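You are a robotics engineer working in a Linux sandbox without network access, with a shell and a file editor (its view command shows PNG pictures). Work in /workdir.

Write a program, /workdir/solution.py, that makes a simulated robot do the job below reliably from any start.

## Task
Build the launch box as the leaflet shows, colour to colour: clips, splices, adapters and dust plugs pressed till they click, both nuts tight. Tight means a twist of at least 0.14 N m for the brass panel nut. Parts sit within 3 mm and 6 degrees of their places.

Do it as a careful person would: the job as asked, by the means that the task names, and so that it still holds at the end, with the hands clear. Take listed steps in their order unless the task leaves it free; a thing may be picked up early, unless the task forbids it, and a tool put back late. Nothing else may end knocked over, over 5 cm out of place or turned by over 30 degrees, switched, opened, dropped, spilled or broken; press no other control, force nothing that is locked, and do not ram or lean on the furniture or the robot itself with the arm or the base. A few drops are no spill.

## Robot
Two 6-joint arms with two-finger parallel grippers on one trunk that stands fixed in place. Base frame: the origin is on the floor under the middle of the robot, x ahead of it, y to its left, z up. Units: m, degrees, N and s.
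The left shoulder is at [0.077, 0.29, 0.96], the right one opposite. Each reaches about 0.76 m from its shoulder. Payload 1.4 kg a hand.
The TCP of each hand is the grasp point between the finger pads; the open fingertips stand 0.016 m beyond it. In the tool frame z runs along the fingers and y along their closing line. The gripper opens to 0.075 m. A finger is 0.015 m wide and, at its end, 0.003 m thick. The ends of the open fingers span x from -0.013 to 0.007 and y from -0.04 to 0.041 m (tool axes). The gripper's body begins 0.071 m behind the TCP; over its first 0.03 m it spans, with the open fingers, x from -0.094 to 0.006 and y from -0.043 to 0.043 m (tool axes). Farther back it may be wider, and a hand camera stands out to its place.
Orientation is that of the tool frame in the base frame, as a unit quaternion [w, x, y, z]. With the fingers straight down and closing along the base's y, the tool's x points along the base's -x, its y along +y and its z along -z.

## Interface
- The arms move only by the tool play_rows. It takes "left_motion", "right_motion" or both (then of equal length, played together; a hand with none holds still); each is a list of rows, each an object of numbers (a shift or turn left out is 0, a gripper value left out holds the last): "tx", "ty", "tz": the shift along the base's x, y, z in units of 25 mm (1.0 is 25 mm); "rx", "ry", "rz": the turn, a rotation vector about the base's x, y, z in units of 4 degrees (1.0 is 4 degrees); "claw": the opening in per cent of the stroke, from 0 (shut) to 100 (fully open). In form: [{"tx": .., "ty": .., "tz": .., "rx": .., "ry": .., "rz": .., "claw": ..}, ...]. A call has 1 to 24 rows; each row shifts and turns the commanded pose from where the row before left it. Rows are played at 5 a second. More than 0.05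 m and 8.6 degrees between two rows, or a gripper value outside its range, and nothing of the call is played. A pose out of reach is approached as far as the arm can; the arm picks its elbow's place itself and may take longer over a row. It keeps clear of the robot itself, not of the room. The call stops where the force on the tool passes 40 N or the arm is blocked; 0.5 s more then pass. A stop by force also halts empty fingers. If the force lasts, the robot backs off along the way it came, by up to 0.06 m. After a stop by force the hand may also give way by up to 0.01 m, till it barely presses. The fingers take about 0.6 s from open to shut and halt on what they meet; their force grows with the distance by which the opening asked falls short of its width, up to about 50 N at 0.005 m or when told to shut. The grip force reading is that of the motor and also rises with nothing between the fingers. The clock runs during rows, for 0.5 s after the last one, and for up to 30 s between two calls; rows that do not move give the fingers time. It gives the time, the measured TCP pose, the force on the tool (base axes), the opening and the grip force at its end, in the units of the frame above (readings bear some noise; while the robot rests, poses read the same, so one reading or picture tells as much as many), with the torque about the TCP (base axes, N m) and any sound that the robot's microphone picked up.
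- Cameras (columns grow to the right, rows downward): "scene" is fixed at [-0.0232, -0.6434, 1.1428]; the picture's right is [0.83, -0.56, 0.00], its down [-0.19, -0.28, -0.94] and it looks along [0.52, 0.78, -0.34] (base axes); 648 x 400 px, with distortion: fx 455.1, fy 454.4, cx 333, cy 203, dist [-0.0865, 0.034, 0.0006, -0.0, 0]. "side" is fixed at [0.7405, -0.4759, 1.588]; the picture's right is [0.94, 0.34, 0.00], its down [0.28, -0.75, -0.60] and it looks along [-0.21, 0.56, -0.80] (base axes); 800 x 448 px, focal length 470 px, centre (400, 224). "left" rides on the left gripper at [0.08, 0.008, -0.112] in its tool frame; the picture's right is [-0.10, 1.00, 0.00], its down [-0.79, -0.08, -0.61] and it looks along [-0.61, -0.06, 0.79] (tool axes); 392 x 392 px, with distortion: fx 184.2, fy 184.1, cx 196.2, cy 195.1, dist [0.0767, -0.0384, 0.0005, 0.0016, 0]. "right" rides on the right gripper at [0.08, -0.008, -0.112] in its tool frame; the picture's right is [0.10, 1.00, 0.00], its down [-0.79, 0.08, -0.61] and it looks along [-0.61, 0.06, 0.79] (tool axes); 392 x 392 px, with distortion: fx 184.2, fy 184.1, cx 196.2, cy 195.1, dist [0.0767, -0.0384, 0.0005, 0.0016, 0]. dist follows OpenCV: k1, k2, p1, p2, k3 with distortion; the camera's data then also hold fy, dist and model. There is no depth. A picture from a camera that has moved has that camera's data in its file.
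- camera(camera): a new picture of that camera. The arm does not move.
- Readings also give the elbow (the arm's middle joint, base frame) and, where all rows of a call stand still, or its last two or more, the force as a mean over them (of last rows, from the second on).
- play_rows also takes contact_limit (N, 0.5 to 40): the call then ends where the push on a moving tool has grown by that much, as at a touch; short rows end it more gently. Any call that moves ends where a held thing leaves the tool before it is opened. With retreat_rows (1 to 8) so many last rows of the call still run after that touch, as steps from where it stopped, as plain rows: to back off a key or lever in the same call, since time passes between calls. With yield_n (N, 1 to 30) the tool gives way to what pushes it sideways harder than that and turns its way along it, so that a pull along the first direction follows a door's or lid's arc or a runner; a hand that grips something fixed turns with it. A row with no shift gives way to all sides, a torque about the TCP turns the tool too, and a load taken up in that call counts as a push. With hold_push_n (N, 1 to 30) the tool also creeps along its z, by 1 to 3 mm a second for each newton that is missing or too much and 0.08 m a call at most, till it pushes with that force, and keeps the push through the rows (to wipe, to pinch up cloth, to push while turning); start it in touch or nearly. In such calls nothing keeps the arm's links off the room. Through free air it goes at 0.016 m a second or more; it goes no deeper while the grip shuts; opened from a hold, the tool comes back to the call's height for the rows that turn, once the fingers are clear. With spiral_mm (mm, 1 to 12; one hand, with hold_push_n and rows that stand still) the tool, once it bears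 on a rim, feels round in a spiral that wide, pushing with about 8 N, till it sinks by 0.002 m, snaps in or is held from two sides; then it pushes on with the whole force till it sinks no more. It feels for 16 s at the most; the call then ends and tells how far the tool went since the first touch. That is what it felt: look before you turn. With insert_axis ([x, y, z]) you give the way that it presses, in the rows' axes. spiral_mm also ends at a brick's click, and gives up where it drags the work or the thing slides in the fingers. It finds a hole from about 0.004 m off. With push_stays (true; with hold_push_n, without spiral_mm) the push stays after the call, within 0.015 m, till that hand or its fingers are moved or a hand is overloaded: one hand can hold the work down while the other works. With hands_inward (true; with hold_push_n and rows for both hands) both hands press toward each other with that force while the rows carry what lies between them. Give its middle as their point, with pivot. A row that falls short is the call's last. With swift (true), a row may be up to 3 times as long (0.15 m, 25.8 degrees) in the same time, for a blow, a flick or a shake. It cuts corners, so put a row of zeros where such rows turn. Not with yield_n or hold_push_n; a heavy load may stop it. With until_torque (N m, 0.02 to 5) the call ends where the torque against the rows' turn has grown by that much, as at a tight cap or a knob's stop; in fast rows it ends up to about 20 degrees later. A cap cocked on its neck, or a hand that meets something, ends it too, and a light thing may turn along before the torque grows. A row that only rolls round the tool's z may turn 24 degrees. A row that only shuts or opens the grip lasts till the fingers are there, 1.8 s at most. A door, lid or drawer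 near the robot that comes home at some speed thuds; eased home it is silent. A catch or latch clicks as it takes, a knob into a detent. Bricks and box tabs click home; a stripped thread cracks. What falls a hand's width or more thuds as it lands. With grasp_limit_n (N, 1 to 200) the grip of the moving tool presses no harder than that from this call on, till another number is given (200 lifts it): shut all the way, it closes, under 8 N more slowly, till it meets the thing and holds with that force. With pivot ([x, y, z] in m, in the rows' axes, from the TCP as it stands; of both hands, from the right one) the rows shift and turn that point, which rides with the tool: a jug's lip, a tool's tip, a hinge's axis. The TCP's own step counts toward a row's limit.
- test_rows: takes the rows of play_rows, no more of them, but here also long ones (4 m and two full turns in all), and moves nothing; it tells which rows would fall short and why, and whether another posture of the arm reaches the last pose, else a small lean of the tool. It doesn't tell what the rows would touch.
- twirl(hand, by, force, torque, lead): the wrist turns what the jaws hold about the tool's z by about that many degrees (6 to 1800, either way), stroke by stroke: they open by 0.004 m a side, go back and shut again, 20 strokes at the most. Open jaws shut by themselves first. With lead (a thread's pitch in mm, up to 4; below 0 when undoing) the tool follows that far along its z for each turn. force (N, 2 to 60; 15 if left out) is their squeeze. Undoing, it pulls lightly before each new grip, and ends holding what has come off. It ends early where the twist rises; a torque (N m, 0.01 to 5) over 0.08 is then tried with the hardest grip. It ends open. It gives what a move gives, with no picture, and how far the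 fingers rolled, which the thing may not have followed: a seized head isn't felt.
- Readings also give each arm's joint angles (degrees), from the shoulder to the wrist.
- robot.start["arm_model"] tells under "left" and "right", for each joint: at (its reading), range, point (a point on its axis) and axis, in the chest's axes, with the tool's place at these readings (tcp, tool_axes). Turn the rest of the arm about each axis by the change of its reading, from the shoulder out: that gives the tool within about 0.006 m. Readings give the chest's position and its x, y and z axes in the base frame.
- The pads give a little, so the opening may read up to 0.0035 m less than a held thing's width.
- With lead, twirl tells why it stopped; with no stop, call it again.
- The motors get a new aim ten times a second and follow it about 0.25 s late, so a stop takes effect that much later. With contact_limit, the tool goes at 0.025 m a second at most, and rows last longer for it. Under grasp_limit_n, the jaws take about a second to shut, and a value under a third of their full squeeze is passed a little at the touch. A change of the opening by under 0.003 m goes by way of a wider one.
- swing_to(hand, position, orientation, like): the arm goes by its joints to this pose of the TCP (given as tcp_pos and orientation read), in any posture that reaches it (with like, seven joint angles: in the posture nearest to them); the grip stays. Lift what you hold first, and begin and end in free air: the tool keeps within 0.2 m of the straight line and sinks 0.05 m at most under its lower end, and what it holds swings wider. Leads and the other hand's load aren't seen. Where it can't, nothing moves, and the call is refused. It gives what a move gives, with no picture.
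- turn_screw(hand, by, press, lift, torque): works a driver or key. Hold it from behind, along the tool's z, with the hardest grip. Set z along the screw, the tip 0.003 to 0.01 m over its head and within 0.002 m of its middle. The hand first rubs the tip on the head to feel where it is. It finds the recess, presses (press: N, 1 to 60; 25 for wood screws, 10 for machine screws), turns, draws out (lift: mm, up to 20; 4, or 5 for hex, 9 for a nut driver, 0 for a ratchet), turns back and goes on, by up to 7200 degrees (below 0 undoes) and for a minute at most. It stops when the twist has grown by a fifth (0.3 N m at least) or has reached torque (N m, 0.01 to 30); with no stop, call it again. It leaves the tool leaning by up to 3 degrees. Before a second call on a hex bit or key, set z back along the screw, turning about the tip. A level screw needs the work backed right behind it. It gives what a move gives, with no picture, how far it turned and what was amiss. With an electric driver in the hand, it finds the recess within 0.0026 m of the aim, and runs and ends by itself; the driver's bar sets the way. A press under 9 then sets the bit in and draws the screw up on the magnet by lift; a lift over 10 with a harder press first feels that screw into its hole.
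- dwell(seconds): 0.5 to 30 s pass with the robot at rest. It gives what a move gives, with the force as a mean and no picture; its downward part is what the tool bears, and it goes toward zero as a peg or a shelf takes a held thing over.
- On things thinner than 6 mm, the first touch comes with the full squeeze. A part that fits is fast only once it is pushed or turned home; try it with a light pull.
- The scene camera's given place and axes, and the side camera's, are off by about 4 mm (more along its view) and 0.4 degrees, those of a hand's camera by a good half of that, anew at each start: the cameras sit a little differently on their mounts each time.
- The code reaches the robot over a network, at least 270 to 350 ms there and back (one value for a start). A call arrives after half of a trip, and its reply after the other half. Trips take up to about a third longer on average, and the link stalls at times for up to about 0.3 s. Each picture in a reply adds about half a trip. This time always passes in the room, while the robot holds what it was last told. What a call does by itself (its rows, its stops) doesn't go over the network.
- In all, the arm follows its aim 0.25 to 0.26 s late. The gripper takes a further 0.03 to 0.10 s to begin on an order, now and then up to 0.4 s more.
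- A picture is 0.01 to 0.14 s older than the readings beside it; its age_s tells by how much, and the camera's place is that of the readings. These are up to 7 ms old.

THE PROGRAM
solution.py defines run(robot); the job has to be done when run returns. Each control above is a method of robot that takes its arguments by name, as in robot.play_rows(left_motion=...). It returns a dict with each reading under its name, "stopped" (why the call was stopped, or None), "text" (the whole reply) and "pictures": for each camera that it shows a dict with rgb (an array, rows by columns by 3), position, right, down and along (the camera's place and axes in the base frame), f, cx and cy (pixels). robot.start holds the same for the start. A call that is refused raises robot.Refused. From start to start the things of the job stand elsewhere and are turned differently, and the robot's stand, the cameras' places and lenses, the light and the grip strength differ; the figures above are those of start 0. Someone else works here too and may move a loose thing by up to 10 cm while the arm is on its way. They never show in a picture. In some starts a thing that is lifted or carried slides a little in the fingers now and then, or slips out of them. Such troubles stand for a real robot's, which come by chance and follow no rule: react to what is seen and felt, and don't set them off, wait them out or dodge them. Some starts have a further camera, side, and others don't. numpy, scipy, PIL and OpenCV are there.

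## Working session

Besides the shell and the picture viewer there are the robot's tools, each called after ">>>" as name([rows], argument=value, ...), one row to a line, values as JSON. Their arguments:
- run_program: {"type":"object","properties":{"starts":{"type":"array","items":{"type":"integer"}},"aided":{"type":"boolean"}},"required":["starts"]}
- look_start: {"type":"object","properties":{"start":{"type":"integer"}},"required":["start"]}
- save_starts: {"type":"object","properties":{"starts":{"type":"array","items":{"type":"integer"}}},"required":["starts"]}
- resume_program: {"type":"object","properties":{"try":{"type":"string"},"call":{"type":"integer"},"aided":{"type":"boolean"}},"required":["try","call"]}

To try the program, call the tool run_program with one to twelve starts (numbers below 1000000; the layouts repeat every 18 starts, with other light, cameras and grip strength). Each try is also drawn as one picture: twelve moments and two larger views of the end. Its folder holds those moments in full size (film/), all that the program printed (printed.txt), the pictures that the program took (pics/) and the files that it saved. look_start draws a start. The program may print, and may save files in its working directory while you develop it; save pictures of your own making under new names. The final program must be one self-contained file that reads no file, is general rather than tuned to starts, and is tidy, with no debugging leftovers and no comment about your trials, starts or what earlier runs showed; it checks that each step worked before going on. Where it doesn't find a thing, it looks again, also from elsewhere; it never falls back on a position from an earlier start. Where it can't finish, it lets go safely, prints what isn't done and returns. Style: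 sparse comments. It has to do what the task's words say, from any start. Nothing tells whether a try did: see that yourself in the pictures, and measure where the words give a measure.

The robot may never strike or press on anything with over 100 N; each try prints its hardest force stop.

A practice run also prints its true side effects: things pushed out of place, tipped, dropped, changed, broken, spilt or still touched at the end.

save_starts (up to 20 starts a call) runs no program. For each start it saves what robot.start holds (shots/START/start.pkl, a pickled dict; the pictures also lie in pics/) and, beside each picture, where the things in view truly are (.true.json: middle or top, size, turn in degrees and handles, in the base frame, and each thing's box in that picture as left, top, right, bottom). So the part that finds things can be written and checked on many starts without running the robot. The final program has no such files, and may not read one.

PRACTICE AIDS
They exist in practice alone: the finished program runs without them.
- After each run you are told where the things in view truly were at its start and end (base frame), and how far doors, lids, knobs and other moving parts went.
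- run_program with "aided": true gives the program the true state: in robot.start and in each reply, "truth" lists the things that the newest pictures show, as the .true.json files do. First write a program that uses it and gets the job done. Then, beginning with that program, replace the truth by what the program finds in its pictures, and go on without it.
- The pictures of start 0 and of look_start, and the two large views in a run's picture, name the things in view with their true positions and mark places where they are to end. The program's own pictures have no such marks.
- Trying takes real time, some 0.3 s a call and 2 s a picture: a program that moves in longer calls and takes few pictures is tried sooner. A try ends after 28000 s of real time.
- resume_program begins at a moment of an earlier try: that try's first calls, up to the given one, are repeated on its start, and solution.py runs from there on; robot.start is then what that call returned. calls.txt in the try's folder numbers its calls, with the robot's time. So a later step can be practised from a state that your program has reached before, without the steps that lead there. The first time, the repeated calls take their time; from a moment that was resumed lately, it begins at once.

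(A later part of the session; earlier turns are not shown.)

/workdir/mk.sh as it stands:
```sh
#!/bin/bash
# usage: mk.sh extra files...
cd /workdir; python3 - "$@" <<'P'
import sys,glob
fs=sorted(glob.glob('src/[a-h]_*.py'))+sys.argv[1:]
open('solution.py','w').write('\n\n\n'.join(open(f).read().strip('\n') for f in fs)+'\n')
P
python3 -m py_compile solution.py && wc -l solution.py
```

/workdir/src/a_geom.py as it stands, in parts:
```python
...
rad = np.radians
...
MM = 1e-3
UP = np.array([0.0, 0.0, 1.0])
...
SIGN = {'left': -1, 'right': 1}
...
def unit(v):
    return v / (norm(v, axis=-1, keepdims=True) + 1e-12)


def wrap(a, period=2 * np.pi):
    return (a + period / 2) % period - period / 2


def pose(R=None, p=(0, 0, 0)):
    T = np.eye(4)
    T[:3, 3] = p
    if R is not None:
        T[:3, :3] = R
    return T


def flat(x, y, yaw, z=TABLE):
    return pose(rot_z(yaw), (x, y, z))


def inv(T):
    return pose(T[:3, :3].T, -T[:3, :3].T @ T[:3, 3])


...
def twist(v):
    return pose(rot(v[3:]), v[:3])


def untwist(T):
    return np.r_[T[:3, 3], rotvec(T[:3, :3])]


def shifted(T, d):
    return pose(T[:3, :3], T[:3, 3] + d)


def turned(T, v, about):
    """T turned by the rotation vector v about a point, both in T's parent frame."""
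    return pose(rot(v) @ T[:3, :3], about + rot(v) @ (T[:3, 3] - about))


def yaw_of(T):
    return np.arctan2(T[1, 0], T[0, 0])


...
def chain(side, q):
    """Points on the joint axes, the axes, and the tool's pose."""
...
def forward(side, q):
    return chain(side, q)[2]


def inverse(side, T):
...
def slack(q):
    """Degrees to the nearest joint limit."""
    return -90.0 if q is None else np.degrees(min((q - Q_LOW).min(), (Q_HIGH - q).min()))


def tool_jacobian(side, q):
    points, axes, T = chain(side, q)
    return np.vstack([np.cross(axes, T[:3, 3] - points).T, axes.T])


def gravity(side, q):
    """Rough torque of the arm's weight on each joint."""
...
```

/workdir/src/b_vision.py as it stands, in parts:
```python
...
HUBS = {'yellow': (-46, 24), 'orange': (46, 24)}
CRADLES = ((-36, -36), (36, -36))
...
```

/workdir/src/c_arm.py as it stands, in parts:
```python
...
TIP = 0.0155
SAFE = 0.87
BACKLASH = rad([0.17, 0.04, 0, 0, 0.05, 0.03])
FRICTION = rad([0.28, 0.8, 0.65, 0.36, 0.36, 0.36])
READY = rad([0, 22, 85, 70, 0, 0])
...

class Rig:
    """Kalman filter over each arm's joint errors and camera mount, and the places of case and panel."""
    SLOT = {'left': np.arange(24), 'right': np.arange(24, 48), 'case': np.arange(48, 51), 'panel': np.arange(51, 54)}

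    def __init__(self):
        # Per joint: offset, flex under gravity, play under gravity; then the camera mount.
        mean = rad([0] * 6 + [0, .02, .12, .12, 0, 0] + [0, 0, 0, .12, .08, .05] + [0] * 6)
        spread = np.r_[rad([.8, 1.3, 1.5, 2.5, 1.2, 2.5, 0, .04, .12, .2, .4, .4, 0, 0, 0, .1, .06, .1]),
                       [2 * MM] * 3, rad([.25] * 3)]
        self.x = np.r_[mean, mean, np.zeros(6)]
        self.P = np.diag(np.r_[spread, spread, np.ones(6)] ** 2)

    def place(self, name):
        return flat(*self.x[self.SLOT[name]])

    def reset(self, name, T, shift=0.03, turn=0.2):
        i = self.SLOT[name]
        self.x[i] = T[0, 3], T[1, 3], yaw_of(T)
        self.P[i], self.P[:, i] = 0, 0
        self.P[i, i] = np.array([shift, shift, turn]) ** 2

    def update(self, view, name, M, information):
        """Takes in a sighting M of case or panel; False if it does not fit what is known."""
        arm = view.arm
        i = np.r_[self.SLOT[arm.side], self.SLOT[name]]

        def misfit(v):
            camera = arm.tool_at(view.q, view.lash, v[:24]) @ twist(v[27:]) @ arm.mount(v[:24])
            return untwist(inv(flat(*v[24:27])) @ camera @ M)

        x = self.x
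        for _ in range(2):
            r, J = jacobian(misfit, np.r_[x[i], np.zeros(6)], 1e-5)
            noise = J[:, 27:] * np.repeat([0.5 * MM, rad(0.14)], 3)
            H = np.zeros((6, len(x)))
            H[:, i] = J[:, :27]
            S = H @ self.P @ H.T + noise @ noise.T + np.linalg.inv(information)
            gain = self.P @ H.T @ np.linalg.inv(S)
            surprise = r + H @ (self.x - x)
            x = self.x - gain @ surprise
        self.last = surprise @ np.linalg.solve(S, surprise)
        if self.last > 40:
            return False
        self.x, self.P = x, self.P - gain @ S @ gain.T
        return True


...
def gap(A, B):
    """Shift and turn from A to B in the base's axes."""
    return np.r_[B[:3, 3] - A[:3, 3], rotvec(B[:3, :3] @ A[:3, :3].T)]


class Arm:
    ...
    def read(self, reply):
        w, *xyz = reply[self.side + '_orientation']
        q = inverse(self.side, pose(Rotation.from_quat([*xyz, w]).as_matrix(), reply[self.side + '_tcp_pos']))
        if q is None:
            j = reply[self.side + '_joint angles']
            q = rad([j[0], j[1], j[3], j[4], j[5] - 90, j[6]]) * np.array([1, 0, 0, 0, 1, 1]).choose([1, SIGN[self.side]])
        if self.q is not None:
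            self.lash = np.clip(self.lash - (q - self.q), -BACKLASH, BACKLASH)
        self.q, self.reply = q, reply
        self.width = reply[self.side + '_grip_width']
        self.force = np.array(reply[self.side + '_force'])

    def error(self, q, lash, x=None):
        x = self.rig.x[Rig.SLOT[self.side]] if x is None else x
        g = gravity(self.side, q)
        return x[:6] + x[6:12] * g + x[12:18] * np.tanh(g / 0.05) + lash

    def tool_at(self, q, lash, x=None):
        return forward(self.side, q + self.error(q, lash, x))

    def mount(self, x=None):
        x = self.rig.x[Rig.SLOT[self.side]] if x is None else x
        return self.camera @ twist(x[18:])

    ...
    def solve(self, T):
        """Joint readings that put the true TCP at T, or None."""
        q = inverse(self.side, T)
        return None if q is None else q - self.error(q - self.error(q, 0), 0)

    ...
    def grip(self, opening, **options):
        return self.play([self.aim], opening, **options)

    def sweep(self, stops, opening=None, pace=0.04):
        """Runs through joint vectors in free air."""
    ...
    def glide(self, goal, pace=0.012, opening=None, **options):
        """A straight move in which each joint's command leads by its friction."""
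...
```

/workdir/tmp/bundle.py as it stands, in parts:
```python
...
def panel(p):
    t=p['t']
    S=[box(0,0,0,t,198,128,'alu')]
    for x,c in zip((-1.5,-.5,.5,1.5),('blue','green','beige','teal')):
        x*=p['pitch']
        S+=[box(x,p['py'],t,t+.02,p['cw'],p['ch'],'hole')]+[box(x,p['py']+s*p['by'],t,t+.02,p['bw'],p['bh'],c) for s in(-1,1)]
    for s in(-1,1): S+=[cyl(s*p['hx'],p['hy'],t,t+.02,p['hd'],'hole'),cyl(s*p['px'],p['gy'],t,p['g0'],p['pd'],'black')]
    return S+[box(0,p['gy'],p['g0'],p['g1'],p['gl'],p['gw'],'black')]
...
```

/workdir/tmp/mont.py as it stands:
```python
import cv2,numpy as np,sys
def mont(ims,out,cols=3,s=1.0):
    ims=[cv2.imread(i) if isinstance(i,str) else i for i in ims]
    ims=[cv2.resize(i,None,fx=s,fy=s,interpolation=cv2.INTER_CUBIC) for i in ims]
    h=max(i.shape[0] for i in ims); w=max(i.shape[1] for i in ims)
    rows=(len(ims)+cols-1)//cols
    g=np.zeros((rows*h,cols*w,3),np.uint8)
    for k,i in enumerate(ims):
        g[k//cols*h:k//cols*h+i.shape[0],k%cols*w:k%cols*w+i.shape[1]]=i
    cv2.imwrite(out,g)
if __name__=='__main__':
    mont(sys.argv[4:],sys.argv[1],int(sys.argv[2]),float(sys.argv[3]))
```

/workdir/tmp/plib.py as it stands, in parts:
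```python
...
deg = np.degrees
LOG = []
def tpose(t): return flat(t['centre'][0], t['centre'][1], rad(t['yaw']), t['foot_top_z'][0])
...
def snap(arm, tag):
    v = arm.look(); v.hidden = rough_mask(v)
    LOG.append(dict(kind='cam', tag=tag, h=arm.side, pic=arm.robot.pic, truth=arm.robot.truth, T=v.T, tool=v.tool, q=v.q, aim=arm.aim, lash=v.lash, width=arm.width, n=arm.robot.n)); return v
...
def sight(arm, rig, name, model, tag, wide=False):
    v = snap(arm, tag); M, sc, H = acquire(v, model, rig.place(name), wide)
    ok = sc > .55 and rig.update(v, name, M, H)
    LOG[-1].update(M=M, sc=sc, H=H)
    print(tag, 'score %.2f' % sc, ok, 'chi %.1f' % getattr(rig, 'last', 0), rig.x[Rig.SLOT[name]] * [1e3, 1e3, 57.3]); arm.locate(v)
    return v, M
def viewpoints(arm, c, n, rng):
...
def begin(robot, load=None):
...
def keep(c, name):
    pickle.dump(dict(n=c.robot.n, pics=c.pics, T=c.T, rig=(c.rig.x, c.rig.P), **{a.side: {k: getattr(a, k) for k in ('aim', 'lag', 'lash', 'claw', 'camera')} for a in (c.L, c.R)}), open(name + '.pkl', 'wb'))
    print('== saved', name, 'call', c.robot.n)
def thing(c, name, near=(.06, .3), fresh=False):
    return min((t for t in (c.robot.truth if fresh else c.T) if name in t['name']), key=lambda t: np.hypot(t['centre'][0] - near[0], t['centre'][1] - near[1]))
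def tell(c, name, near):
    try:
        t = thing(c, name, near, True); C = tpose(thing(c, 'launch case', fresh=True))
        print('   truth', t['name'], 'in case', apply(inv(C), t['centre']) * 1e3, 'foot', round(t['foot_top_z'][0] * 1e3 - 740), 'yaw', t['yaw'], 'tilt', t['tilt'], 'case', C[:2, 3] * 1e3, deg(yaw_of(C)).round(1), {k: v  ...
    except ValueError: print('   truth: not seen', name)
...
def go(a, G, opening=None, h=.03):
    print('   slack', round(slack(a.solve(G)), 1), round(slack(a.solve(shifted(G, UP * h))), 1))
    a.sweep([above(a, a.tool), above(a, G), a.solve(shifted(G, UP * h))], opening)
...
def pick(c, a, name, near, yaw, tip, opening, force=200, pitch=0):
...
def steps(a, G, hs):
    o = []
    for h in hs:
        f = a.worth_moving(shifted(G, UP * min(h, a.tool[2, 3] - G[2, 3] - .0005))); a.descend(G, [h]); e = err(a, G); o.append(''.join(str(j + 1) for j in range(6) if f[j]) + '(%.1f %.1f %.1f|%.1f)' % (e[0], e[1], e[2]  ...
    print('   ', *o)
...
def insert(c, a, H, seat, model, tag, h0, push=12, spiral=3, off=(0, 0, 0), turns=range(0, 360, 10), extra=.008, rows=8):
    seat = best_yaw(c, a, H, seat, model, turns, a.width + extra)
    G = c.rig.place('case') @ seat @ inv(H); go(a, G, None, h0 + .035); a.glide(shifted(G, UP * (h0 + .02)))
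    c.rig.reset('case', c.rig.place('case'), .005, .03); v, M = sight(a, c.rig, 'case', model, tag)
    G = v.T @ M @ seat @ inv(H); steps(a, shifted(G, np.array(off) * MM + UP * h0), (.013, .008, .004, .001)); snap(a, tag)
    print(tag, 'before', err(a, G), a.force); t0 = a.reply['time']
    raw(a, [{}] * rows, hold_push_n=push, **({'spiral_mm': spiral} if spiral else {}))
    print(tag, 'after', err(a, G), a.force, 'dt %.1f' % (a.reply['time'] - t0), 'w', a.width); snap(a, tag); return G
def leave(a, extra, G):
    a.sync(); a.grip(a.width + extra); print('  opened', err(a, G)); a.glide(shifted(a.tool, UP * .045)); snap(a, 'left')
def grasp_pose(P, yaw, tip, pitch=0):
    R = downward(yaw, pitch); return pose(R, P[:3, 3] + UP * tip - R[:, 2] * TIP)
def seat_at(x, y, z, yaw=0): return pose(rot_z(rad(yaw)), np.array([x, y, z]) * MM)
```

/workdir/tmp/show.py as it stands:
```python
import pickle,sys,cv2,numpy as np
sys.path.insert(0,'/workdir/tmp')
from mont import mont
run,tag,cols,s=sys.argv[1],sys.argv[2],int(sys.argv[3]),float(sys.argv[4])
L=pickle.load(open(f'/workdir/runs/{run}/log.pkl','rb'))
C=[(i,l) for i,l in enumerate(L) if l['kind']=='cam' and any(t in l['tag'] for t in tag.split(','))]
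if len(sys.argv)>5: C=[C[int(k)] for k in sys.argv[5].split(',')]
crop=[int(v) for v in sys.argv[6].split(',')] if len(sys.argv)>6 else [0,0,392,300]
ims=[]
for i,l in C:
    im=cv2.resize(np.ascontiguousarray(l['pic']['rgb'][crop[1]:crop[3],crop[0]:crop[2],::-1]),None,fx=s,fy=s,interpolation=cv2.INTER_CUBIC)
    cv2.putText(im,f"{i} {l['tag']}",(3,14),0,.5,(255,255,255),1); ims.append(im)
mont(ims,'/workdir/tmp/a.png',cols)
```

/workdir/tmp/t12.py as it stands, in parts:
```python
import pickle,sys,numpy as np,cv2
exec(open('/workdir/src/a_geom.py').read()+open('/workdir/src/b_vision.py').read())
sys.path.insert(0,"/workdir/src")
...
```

View /workdir/tmp/a.png

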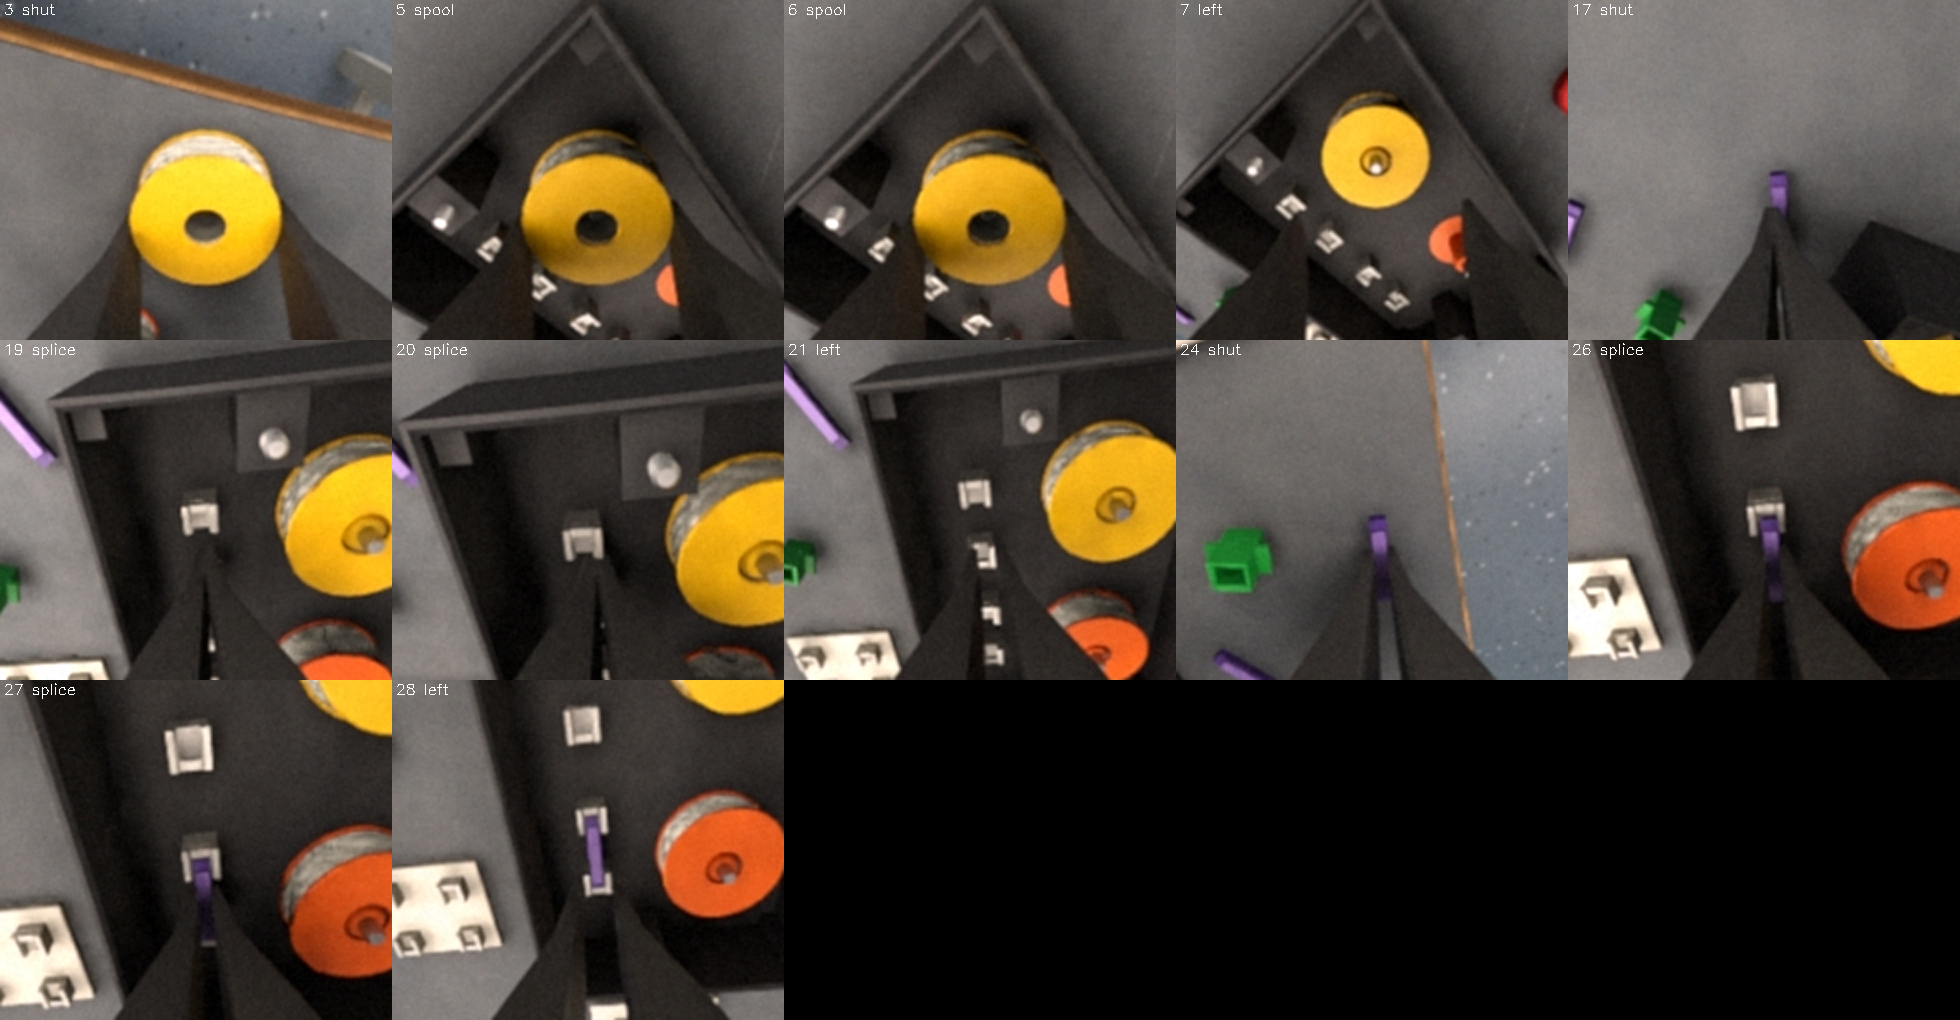

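```bash
cd /workdir/tmp; cat > t15.py <<'E'
import pickle,sys,numpy as np
exec(''.join(open(f'/workdir/src/{n}.py').read() for n in('a_geom','b_vision','c_arm')))
np.set_printoptions(precision=2,suppress=True,linewidth=200)
out=pickle.load(open('cal.pkl','rb'))
def P(r,h):
    q=r[h+'_orientation']; return pose(Rotation.from_quat([*q[1:],q[0]]).as_matrix(),r[h+'_tcp_pos'])
data=[]
for s in out:
    for h in SIGN:
        O=[o for o in out[s] if o['h']==h and o['sc']>.7]
        C=[inv(P(o['r'],h))@o['T'] for o in O]; C=pose(Rotation.from_matrix([c[:3,:3] for c in C]).mean().as_matrix(),np.mean([c[:3,3] for c in C],0))
        rows=[]
        for o in O:
            Tr=o['T']@inv(C); q=inverse(h,Tr); Tt=o['W']@inv(o['M'])@inv(C); g=gravity(h,q); d=inverse(h,pose(o['cmd'][1],o['cmd'][0]))-q
            rows.append(dict(q=q,g=g,d=d,Tt=Tt,W=o['W'],C=C))
        data.append((s,h,rows))
def feats(h,o,q,use):
    J=tool_jacobian(h,q); p,ax,T=chain(h,q); R=T[:3,:3]; F=[]; S=[]
    def add(cols,sig):
        F.append(cols); S.extend(np.broadcast_to(sig,cols.shape[1]))
    def rigid(c,Rr): return np.c_[np.r_[Rr,np.zeros((3,3))],np.r_[np.cross(Rr.T,T[:3,3]-c).T,Rr]]
    add(J,rad(2.5)); add(rigid((T@o['C'])[:3,3],R),[.003]*3+[rad(.3)]*3)
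    add(rigid(o['W'][:3,3],np.eye(3))[:,[0,1,5]],[.0004,.0004,.005] if 'free' not in use else [.03,.03,.1])
    add(J*np.tanh(o['d']/rad(.1)),rad(.2))
    if 'g' in use: add(J*o['g'],rad(.4))
    if 'p' in use: add(J*np.tanh(o['g']/.05),rad(.15))
    if 'lin' in use: add(J*(o['q']-READY),.02)
    if 'sq' in use: add(J*(o['q']-READY)**2,.02)
    if 's2' in use: add(np.c_[J*np.sin(2*o['q']),J*np.cos(2*o['q'])],rad(.3))
    if 's4' in use: add(np.c_[J*np.sin(4*o['q']),J*np.cos(4*o['q'])],rad(.2))
    if 'len' in use: add(np.r_[np.array([unit(p[2]-p[1]),unit(p[3]-p[2]),unit(p[4]-p[3]),R[:,0],R[:,2]]).T,np.zeros((3,5))],.003)
    if 'base' in use: add(rigid(p[0],np.eye(3))[:,[2,3,4]],[.003,.01,.01])
    if 'dl' in use: add(J*o['d'],.3)
    if 'f' in use:
        v=o['W'][:3,3]-(T@o['C'])[:3,3]; add(np.r_[v,0,0,0][:,None],.01)
    return np.hstack(F),np.array(S)
w=1/np.repeat([.0006,rad(.14)],3)
base={}
for s,h,rows in data:
    off=np.zeros(6)
    for _ in range(3):
        A=np.vstack([tool_jacobian(h,o['q']+off)*w[:,None] for o in rows]); b=np.concatenate([gap(forward(h,o['q']+off),o['Tt'])*w for o in rows]); off+=np.linalg.lstsq(A,b,rcond=None)[0]
    base[s,h]=off
for use in('','g','g p','g p lin','g p lin sq','g p s2','g p s4','g p len','g p base','g p dl','g p f','g p free','lin','lin sq','g p lin f base'):
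    ev=0; res=[]; X=[]
    for s,h,rows in data:
        off=base[s,h]; FS=[feats(h,o,o['q']+off,use.split()) for o in rows]; S=FS[0][1]
        A=np.vstack([f*w[:,None] for f,_ in FS])*S; b=np.concatenate([gap(forward(h,o['q']+off),o['Tt'])*w for o in rows])
        H=A.T@A+np.eye(len(S)); x=np.linalg.solve(H,A.T@b); r=b-A@x; ev+=r@r+x@x+np.linalg.slogdet(H)[1]; res.append(r.reshape(-1,6)/w); X.append(x*S)
    res=np.vstack(res); print('%-16s'%use,round(ev),np.sqrt((res**2).mean(0))*np.repeat([1e3,57.3],3))
    if use in('g p lin','g p f','g p len','g p base'): X=np.array(X)[:,33:]*1e3; print('     mean',X.mean(0),'sd',X.std(0))
E
python3 t15.py
```

```text
                 6150 [0.92 0.82 0.9  0.19 0.18 0.13]
g                5841 [0.84 0.81 0.83 0.18 0.18 0.13]
g p              5813 [0.84 0.8  0.82 0.18 0.18 0.13]
g p lin          5360 [0.67 0.71 0.87 0.17 0.17 0.14]
     mean [-0.08  8.63  4.75  7.67  2.16 -0.16] sd [ 6.08 14.02 16.58 11.62  2.89  0.63]
g p lin sq       5479 [0.66 0.69 0.86 0.16 0.16 0.13]
g p s2           5389 [0.69 0.7  0.84 0.17 0.16 0.14]
g p s4           5691 [0.76 0.74 0.81 0.16 0.17 0.14]
g p len          4613 [0.65 0.75 0.78 0.16 0.15 0.13]
     mean [-0.91  0.89 -0.03 -0.17 -0.03] sd [2.56 2.3  3.27 0.99 1.9 ]
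g p base         4473 [0.68 0.7  0.53 0.16 0.16 0.09]
     mean [ -1.77  -0.09 -13.38] sd [7.27 3.24 5.31]
g p dl           5860 [0.83 0.78 0.8  0.17 0.17 0.12]
g p f            5779 [0.85 0.78 0.83 0.18 0.17 0.13]
     mean [2.37] sd [4.78]
g p free         4474 [0.61 0.66 0.8  0.17 0.16 0.12]
lin              5640 [0.78 0.71 0.92 0.18 0.18 0.14]
lin sq           5702 [0.74 0.7  0.9  0.17 0.17 0.14]
g p lin f base   4117 [0.54 0.6  0.49 0.15 0.15 0.08]
```

```bash
cd /workdir/tmp; python3 - <<'E'
s=open('t15.py').read()
s=s.replace("    if 'dl' in use","    if 'b6' in use: add(rigid(p[0],np.eye(3)),[.015,.015,.015,.02,.02,1e-6])\n    if 'dl' in use")
a=s.index("for use in("); b=s.index("\n",a)
s=s[:a]+"for use in('b6','g b6','g p b6','g p b6 lin','g p b6 len','g p b6 f','g p b6 s2','g p b6 s4','g p b6 dl'):"+s[b:]
a=s.index("    if use in('g p lin'")
s=s[:a]+"""    if use=='g p b6':
        for (s,h,_),x in zip(data,X): print(s,h[0],'off',np.degrees(x[:6]+base[s,h]),'g',np.degrees(x[22:26]),'p',np.degrees(x[30:33]),'b',x[33:38]*1e3)
"""
open('t16.py','w').write(s)
E
python3 t16.py; grep -A2 chest ../runs/006_start15/printed.txt | head -3;  python3 -c "
import pickle
s=pickle.load(open('/workdir/shots/0/start.pkl','rb')); print(s['arm_model']['left'])"
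```

```text
b6               3809 [0.56 0.64 0.54 0.16 0.16 0.1 ]
g b6             3649 [0.49 0.61 0.47 0.15 0.15 0.09]
g p b6           3619 [0.49 0.6  0.47 0.14 0.14 0.09]
0 l off [ 0.25 -0.35  0.77 -2.06 -0.9  -3.77] g [ 0.07 -0.04  0.2   0.02] p [ 0.01  0.06 -0.  ] b [ -9.39  -3.09  -4.47  -3.28 -16.6 ]
0 r off [ 0.25  0.31 -0.63  0.53 -0.55 -0.64] g [ 0.04  0.03  0.14 -0.05] p [ 0.01  0.08 -0.  ] b [  1.19  -3.41  -6.7   -4.02 -16.37]
3 l off [-0.15  0.25 -0.59  0.93 -0.15 -1.51] g [0.03 0.06 0.29 0.44] p [0.12 0.1  0.  ] b [  1.34   0.99  -2.39   4.71 -10.56]
3 r off [-0.23  0.43 -0.19  2.94 -0.62 -0.69] g [0.06 0.02 0.12 0.11] p [ 0.    0.13 -0.  ] b [  9.5   -0.7   -8.92   4.01 -23.15]
9 l off [ 0.46  0.02  0.77 -0.23 -0.3  -2.31] g [ 0.05 -0.07  0.21 -0.11] p [ 0.1   0.12 -0.  ] b [ -0.66  -4.22  -4.97  -2.38 -14.73]
9 r off [-0.06  0.47 -0.14 -1.72 -1.92  1.98] g [0.03 0.09 0.14 0.46] p [ 0.   0.1 -0. ] b [ -2.84  -8.61  -2.31   1.94 -19.71]
12 l off [-0.15  0.47  0.26  3.1   0.8  -0.01] g [ 0.05 -0.09  0.17  0.29] p [0.03 0.01 0.  ] b [ 12.91   4.06  -8.01   0.72 -17.76]
12 r off [-0.83 -0.55  0.32  2.08 -1.66 -0.02] g [ 0.06 -0.01  0.24  0.11] p [ 0.14  0.14 -0.  ] b [  8.37   1.74  -6.79  -0.72 -12.16]
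13 l off [ 0.17 -0.28 -0.17  1.45 -0.19  1.83] g [0.04 0.09 0.16 0.1 ] p [ 0.05  0.07 -0.  ] b [ 7.21 -2.49  1.31  5.39  2.81]
13 r off [-0.34  0.95 -0.2   3.45 -1.93  1.88] g [ 0.04 -0.    0.4   0.26] p [-0.    0.08  0.  ] b [ 14.68  -6.03  -0.81  -3.9  -16.08]
17 l off [ 0.7   0.46 -0.53 -1.4   1.59  3.01] g [ 0.03  0.1  -0.    0.17] p [ 0.    0.01 -0.  ] b [ -8.29  -1.45  -3.45   2.11 -14.64]
17 r off [ 0.37 -0.65  0.89 -1.93 -0.09  1.57] g [0.07 0.01 0.22 0.23] p [ 0.12  0.09 -0.  ] b [ -3.13  -4.01  -2.24   1.3  -12.72]
g p b6 lin       3826 [0.48 0.59 0.44 0.14 0.14 0.09]
g p b6 len       3636 [0.47 0.58 0.46 0.14 0.13 0.09]
g p b6 f         3618 [0.48 0.59 0.46 0.14 0.14 0.09]
g p b6 s2        3818 [0.47 0.58 0.45 0.14 0.13 0.09]
g p b6 s4        3900 [0.48 0.58 0.46 0.13 0.13 0.09]
g p b6 dl        3737 [0.48 0.59 0.46 0.14 0.14 0.08]
chest position: [0.0001, 0.0001, 0.9599]
chest axes: [[1.0, 0.0001, 0.0], [-0.0001, 1.0, 0.0], [0.0, 0.0, 1.0]]
[ 0.12  0.45 -0.56  0.5   0.28 -0.52]
{'at': [29.25, 13.3, 0.0, 80.71, 85.82, 89.56, 29.1], 'range': [[-148.0, 173.0], [-88.0, 118.0], [0.0, 0.0], [2.0, 175.0], [-88.0, 88.0], [2.0, 178.0], [-118.0, 118.0]], 'point': [[0.06, 0.3, -0.0409], [0.0774, 0.2902, 0.0], [0.0774, 0.2902, 0.0], [0.1304, 0.2605, 0.2569], [0.3473, 0.139, 0.2996], [0.382, 0.1197, 0.2257], [0.3475, 0.1387, 0.1903]], 'axis': [[0.0, 0.0, -1.0], [0.4886, 0.8725, 0.0], [0.0, 0.0, 0.0], [0.4886, 0.8725, 0.0], [0.4886, 0.8725, 0.0], [0.8725, -0.4886, 0.0029], [0.0013, 0.0082, 1.0]], 'slides': [False, False, False, False, False, False, False], 'tcp': [0.3033, 0.1377, 0.0594], 'tool_axes': [[-1.0, 0.0026, 0.0012], [0.0026, 1.0, -0.0082], [-0.0013, -0.0082, -1.0]]}
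```

```bash
cd /workdir
python3 - <<'E'
s=open('src/c_arm.py').read()
a=s.index('class Rig:'); b=s.index('    def place(self')
s=s[:a]+'''class Rig:
    """Kalman filter over the trunk's lean, each arm's errors and the places of case and panel."""
    SLOT = {'left': np.r_[0:24, 48:54], 'right': np.r_[24:54], 'case': np.r_[54:57], 'panel': np.r_[57:60]}

    def __init__(self):
        # Per joint: offset, flex under gravity, play under gravity; then the camera's mount.
        mean = rad([0] * 6 + [0, .05, .04, .2, .15, 0] + [0, 0, 0, .07, .08, 0] + [0] * 6)
        spread = np.r_[rad([.5, .7, .8, 2.3, 1.3, 2.3, 0, .025, .07, .1, .2, 0, 0, 0, 0, .07, .04, .05]),
                       [2.2 * MM] * 3, rad([.25] * 3)]
        self.x = np.r_[mean, mean, np.array([0, 0, -4, 0, -15, 0]) * MM, np.zeros(6)]
        self.P = np.diag(np.r_[spread, spread, np.array([8, 4, 3.5, 4, 6, 8]) * MM, np.ones(6)] ** 2)

'''+s[b:]
s=s.replace('''            camera = arm.tool_at(view.q, view.lash, v[:24]) @ twist(v[27:]) @ arm.mount(v[:24])
            return untwist(inv(flat(*v[24:27])) @ camera @ M)''','''            camera = arm.tool_at(view.q, view.lash, v) @ twist(v[33:]) @ arm.mount(v)
            return untwist(inv(flat(*v[30:33])) @ camera @ M)''')
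s=s.replace("noise = J[:, 27:] * np.repeat([0.5 * MM, rad(0.14)], 3)","noise = J[:, 33:] * np.repeat([0.4 * MM, rad(0.11)], 3)").replace("H[:, i] = J[:, :27]","H[:, i] = J[:, :33]")
s=s.replace('''        return forward(self.side, q + self.error(q, lash, x))
''','''        return self.trunk(x) @ forward(self.side, q + self.error(q, lash, x))

    def trunk(self, x=None):
        x = self.rig.x[Rig.SLOT[self.side]] if x is None else x
        return shifted(turned(np.eye(4), x[27:30], CHEST), x[24:27])
''').replace("twist(x[18:])","twist(x[18:24])").replace("        q = inverse(self.side, T)\n        return None if","        q = inverse(self.side, inv(self.trunk()) @ T)\n        return None if")
s=s.replace("SAFE = 0.87","SAFE = 0.87\nCHEST = np.array([0.06, 0.0, 0.96])")
open('src/c_arm.py','w').write(s)
E
cat >> tmp/plib.py <<'E'
def fetch(c, a, name, near, tip, opening, to, force=25, yawf=None, dyaw=0):
    P = tpose(thing(c, name, near)); az = np.arctan2(*(P[:3, 3] - a.base)[1::-1]); yf = yawf or (lambda P: az)
    pitch = next(p for p in rad(np.arange(0, 56, 3)) if min(slack(a.solve(shifted(grasp_pose(P, yf(P), tip, p), UP * h))) for h in (0, .04)) > 4)
    print('pitch', deg(pitch)); H = pick(c, a, name, near, yf, tip + .005 * np.sin(pitch), opening, force, pitch)
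    P = a.tool @ H; G = flat(*to, yaw_of(P) + dyaw) @ inv(H); go(a, G, None, .03); steps(a, G, (.014, .006, .0005)); a.grip(a.width + .012); a.glide(shifted(a.tool, UP * .04)); snap(a, 'put')
    t = thing(c, name, to, True); print('   put', t['centre'], t['tilt']); c.T = [u for u in c.T if u is not thing(c, name, near)] + [t]
E
cat > tmp/p5.py <<'E'
def run(robot):
    c = begin(robot); L, R, rig = c.L, c.R, c.rig; rng = np.random.default_rng(0)
    W = tpose(thing(c, 'launch case')); rig.reset('case', W, .0005, .005)
    try:
        R.sweep([READY + rad([-40, 0, 0, 0, 0, 0])])
        for q in viewpoints(L, W[:3, 3], 10, rng):
            L.sweep([q]); sight(L, rig, 'case', c.case, 'cal', True)
        print(deg(rig.x[:18]), rig.x[18:21] * 1e3, rig.x[48:54] * 1e3); keep(c, 'cal')
        for colour in ('yellow', 'orange'):
            H = pick(c, L, colour + ' launch', (0, 0), lambda P: rad(20), .016, .075, 20)
            G = insert(c, L, H, seat_at(*HUBS[colour], 4), c.case, 'spool', .025, 8, 3)
            leave(L, .008, G); tell(c, colour + ' launch', G[:2, 3])
        keep(c, 'spools')
        for colour, near, off in (('yellow', (.612, .353), 0), ('orange', (.628, .209), 1.5)):
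            fetch(c, L, 'clip', near, .003, .045, (.40, .42))
            H = pick(c, L, 'clip', (.40, .42), lambda P: rad(20), .003, .045, 40)
            G = insert(c, L, H, seat_at(*HUBS[colour], 30), c.case, 'clip', .009, 15, 3, (off, 0, 0))
            leave(L, .008, G); tell(c, 'clip', G[:2, 3])
        keep(c, 'clips')
        for k, (near, off) in enumerate((((.402, .301), 0), ((.319, .253), 1.5))):
            H = pick(c, L, 'splice', near, lambda P: wrap(yaw_of(P), np.pi) + np.pi * (k == 0), .0015, .02, 30)
            G = insert(c, L, H, seat_at(*CRADLES[k], 16.5), c.case, 'splice', .004, 15, 3 * k, (0, off, 0), (0, 180))
            leave(L, .008, G); tell(c, 'splice', G[:2, 3])
        keep(c, 'splices')
    finally:
        pickle.dump(LOG, open('log.pkl', 'wb'))
E
./mk.sh tmp/plib.py tmp/p5.py
```

```text
949 solution.py
```

>>> run_program(starts=[15], aided=true)

```text
start 15: the program ran to its end; ended at 367 s after 218 calls; force stops 0; side effects: none; picture: runs/010_start15/film.png
truly, at the start (base frame, m): launch case middle [0.505, 0.21, 0.769], turned -90.0 degrees; yellow launch spool middle [0.364, 0.502, 0.753], turned 94.0 degrees; orange launch spool middle [0.427, 0.421, 0.753], turned -104.0 degrees; port panel middle [0.583, 0.519, 0.754], turned 86.0 degrees; hub clip middle [0.612, 0.353, 0.746], turned 66.0 degrees; hub clip middle [0.628, 0.209, 0.746], turned 122.0 degrees; mechanical splice middle [0.319, 0.253, 0.743], turned -99.0 degrees; mechanical splice middle [0.402, 0.301, 0.743], turned 118.0 degrees; brass panel nut middle [0.663, -0.111, 0.749], turned 24.0 degrees; brass panel nut middle [0.611, 0.102, 0.749], turned -66.0 degrees; blue panel adapter middle [0.394, -0.157, 0.753], turned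 -127.0 degrees; blue dust plug middle [0.618, 0.295, 0.75], turned 28.0 degrees; green panel adapter middle [0.37, 0.232, 0.753], turned -18.0 degrees; green dust plug middle [0.372, -0.055, 0.75], turned 126.0 degrees; beige panel adapter middle [0.5, -0.031, 0.759], turned 1.0 degrees; beige dust plug middle [0.567, 0.368, 0.75], turned -141.0 degrees
truly, at the end (base frame, m): launch case middle [0.505, 0.21, 0.769], turned -90.0 degrees; yellow launch spool middle [0.529, 0.256, 0.757], turned -50.0 degrees; orange launch spool middle [0.53, 0.164, 0.757], turned -119.0 degrees; port panel middle [0.583, 0.519, 0.754], turned 86.0 degrees; hub clip middle [0.53, 0.256, 0.777], turned 150.0 degrees; hub clip middle [0.537, 0.163, 0.782], turned -159.0 degrees; mechanical splice middle [0.469, 0.174, 0.76], turned 90.0 degrees; mechanical splice middle [0.47, 0.246, 0.76], turned -90.0 degrees; brass panel nut middle [0.663, -0.111, 0.749], turned 24.0 degrees; brass panel nut middle [0.611, 0.102, 0.749], turned -66.0 degrees; blue panel adapter middle [0.394, -0.157, 0.753], turned -127.0 degrees; blue dust plug middle [0.618, 0.295, 0.75], turned 28.0 degrees; green panel adapter middle [0.37, 0.232, 0.753], turned -18.0 degrees; green dust plug middle [0.372, -0.055, 0.75], turned 126.0 degrees; beige panel adapter middle [0.5, -0.031, 0.759], turned 1.0 degrees; beige dust plug middle [0.567, 0.368, 0.75], turned -141.0 degrees
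2.1 -0.9 -1.6|1.6) 345(3.2 1.2 1.1|0.9) 24(-4.4 -1.5 -1.5|1.2) 4(-1.6 -1.0 -0.8|0.7)
picked clip [ 0.47 -0.16 -1.86 -0.52 -0.05 -0.08] width 0.0226 grip 37.3
   yaw [ 24.   280.    16.22   9.04]
   slack 16.2 16.3
clip score 0.71 True chi 0.9 [505.28 209.41 -89.95]
    246(-0.0 0.2 -0.3|0.8) 24(0.5 -0.4 0.5|0.8) 245(-1.2 0.6 -2.2|0.6) 45(0.6 -0.3 0.6|0.7)
clip before [ 2.08 -0.27 10.64 -0.71  0.13 -0.06] [-2.   0.9  1.9]
  ! 158 play_rows None ['the left tool went since the first touch: [0.0001, 0.0001, 0.0001]']
clip after [ 1.91 -2.2   6.17 -4.18 -3.92 -0.3 ] [-7.4  1.9 10.3] dt 18.9 w 0.0226
  opened [ 2.95 -1.96  9.42 -4.43 -4.07 -0.2 ]
   truth hub clip in case [47. 32. 42.] foot 27 yaw -159.0 tilt 41 case [505. 210.] -90.0 {}
== saved clips call 163
   slack 4.6 4.6
    23456(-0.3 0.4 -0.3|1.0) 245(-3.5 -0.3 -1.8|1.5) 24(-1.9 -0.4 -1.5|1.4) 24(-1.2 -0.3 -1.2|1.3) 246(1.2 0.3 -0.2|0.9)
picked splice [ 1.73  0.09 -0.86  0.44  0.65  0.07] width 0.0055 grip 30.1
   yaw [15.43  0.   38.95  3.72]
   slack 44.4 41.0
splice score 0.75 True chi 4.4 [506.63 210.02 -89.88]
    345(-1.4 0.1 -2.0|0.7) 245(-0.3 0.1 -0.3|0.5) 24(-0.2 -0.2 -0.3|0.6) 2456(1.7 -0.3 1.2|0.5)
splice before [ 1.73 -0.29  6.2  -0.41 -0.28  0.01] [-1.6  0.5  3.1]
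  ! 185 play_rows None ['heard: snap']
splice after [ 0.26 -0.23 -3.19  0.23  0.23  0.25] [-7.3  1.4 13.3] dt 2.9 w 0.0052
  opened [ 0.2   0.13 -1.56  0.42  0.15  0.33]
   truth mechanical splice in case [-36. -36.  20.] foot 16 yaw -90.0 tilt 0 case [505. 210.] -90.0 {}
   slack 31.2 33.4
    23456(-2.8 0.5 -0.8|1.0) 2456(-1.9 -0.1 -0.8|0.8) 24(-1.9 0.1 -1.3|1.2) 24(-0.6 0.1 -1.1|1.0) 24(0.5 0.1 0.6|1.0)
picked splice [ 1.    0.05 -0.25  0.47  0.71 -0.09] width 0.0042 grip 30.5
   yaw [ 14.14 180.    35.85   3.07]
   slack 44.6 37.8
splice score 0.57 True chi 1.2 [506.   209.22 -90.16]
    346(-0.3 -0.1 -2.7|0.6) 245(-1.0 0.2 -0.6|0.6) 245(-1.2 0.4 -1.3|0.8) 24(-0.9 0.4 -0.8|0.8)
splice before [-0.89  1.86  4.24 -0.12  0.8  -0.08] [-4.   1.6  1.2]
  ! 213 play_rows stopped in row 8 (left hand): it sank and bears again, or is held from two sides; the commanded pose is now the measured one ['the left tool went since the first touch: [0.0001, -0.0003, -0.0009]', 'heard: snap']
splice after [ 0.98  2.6   0.22  0.77  0.58 -0.16] [ 0.7 -1.1  1.1] dt 3.7 w 0.0042
  opened [ 0.89  2.36  0.28  0.87  0.53 -0.16]
   truth mechanical splice in case [ 36. -36.  20.] foot 16 yaw 90.0 tilt 0 case [505. 210.] -90.0 {}
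== saved splices call 218
```

```bash
cd /workdir; grep -v "slack\|^cal" runs/010_start15/printed.txt | cut -c1-250 | sed -n 1,44p; python3 tmp/show.py 010_start15 clip,left,shut 6 2.4 10,11,12,13,14,15,18,19,20,21 130,110,266,220
```

```text
[ 0.18 -0.19 -0.11  2.83  1.34  2.37  0.    0.04  0.06  0.21  0.14  0.    0.    0.    0.    0.15  0.08  0.  ] [-4.06 -1.84  2.37] [ 11.8    2.03  -8.3    1.97 -12.38  -0.72]
== saved cal call 21
    23456(-1.8 -0.4 -2.5|1.2) 245(-1.7 -0.8 -1.8|1.0) 245(-1.0 -0.5 -1.3|1.1) 2456(-0.7 -0.6 -0.8|1.1) 24(-0.8 -0.7 -1.1|1.1)
picked yellow launch [ 1.11  0.14 -1.66  0.16  0.72 -0.17] width 0.0551 grip 17.3
   yaw [13.58 40.    7.29  3.14]
spool score 0.73 True chi 8.1 [505.46 209.88 -90.02]
    245(-0.1 -0.8 -0.3|1.0) 245(-1.5 0.4 -2.1|0.5) 246(1.0 0.0 0.0|0.8) 25(0.9 -0.3 1.9|0.8)
spool before [ 0.94 -0.32 27.85 -0.45 -0.64  0.  ] [-6.9  1.6  0.8]
  ! 42 play_rows None ['the left tool went since the first touch: [0.0005, 0.0003, -0.0005]']
spool after [ 1.12 -0.99 24.92  0.46 -4.83 -0.14] [ 1.7 -0.4 10.9] dt 18.6 w 0.0549
  opened [ 0.12 -0.72 27.19  0.52 -4.64 -0.14]
   truth yellow launch spool in case [-46.  23.  17.] foot 4 yaw -50.0 tilt 0 case [505. 210.] -90.0 {}
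    2456(-2.9 0.2 -0.6|1.9) 3456(-2.4 -0.3 -1.6|0.8) 245(0.2 0.7 0.8|1.1) 245(-1.6 -1.2 -2.0|0.5) 45(0.1 0.2 0.8|0.6)
picked orange launch [ 0.9   1.04  0.32  0.91 -0.27 -0.04] width 0.0546 grip 20.1
   yaw [ 14.21 330.     8.65   3.1 ]
spool score 0.22 False chi 8.1 [505.46 209.88 -90.02]
    13456(-4.0 1.4 2.2|0.3) 246(-0.5 0.3 4.2|0.7) 246(4.1 -1.5 1.1|1.5) 356(0.1 -0.2 -10.1|0.5)
spool before [ 0.11 -0.19 15.9   0.23 -0.28  0.28] [-3.8  0.9  0. ]
  ! 68 play_rows None ['the left tool went since the first touch: [0.0004, 0.0, -0.0015]']
spool after [-0.63 -0.47  0.72 -0.49 -1.63 -0.2 ] [ 5.5 -0.7  9.1] dt 19.7 w 0.0546
  opened [-0.62 -0.97  4.02 -0.73 -1.83 -0.29]
   truth orange launch spool in case [46. 24. 17.] foot 4 yaw -119.0 tilt 0 case [505. 210.] -90.0 {}
== saved spools call 73
pitch 14.999999999999998
    3456(-4.3 -0.6 -12.7|1.2) 34(-1.4 0.7 -1.6|0.7) 345(3.3 -0.0 5.2|0.7) 3456(-0.2 0.3 -0.9|0.5) 345(-0.7 -0.1 0.2|0.4)
picked clip [ 0.01 -0.41  1.34  0.17 -0.16  0.27] width 0.0226 grip 24.1
    2456(0.5 0.2 -1.0|1.2) 2456(0.2 0.7 -1.1|1.5) 3456(-2.0 -0.5 -0.7|0.9)
   put [0.4, 0.419, 0.746] 0
    23456(-0.8 -1.1 -1.0|0.1) 245(0.4 0.3 -0.1|0.4) 2456(-0.8 -0.5 -0.6|0.5) 24(-1.7 -0.6 -1.3|0.8) 24(1.7 0.6 -0.3|0.2)
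picked clip [ 1.88  0.36 -1.41  0.11 -0.03 -0.25] width 0.0229 grip 37.9
   yaw [ 24.   240.    10.69   9.34]
clip score 0.51 False chi 8.1 [505.46 209.88 -90.02]
    345(-0.2 0.3 -1.7|0.3) 245(-1.0 -0.1 -1.4|0.6) 24(-0.1 -0.3 -0.7|0.6) 245(0.2 0.5 -0.9|0.4)
clip before [ 0.15  0.5   9.1  -0.28  0.25  0.2 ] [2.8 0.1 2.5]
  ! 113 play_rows stopped in row 8 (left hand): it sank and bears again, or is held from two sides; the commanded pose is now the measured one ['the left tool went since the first touch: [0.0007, -0.0022, -0.0091]', 'heard: snap']
clip after [ 1.05 -2.3  -0.18 -1.25 -0.08  0.19] [-1.1 -0.5  0.8] dt 6.1 w 0.0229
  opened [ 0.99 -2.5  -0.45 -1.32 -0.16  0.17]
   truth hub clip in case [-46.  24.  37.] foot 30 yaw 150.0 tilt 0 case [505. 210.] -90.0 {}
pitch 18.0
    3456(-7.0 0.2 -18.2|2.3) 345(-1.4 -0.2 -5.4|1.2) 345(-3.9 0.6 -9.2|1.3) 3456(-2.0 0.4 -6.0|1.0) 4(-1.2 0.7 -4.2|0.8)
picked clip [ 2.42  0.29 -1.51 -0.72 -0.47  0.08] width 0.0231 grip 24.5
    23456(-1.6 0.0 -0.7|0.6) 245(-1.2 -0.7 -0.9|0.6) 2456(-0.1 0.8 -0.2|0.7)
   put [0.402, 0.42, 0.746] 0
    2456(-1.4 -0.4 -1.1|1.1) 24(-2.1 -0.9 -1.6|1.6) 345(3.2 1.2 1.1|0.9) 24(-4.4 -1.5 -1.5|1.2) 4(-1.6 -1.0 -0.8|0.7)Traceback (most recent call last):
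  File "/workdir/tmp/show.py", line 7, in <module>
    if len(sys.argv)>5: C=[C[int(k)] for k in sys.argv[5].split(',')]
                           ~^^^^^^^^
IndexError: list index out of range
```

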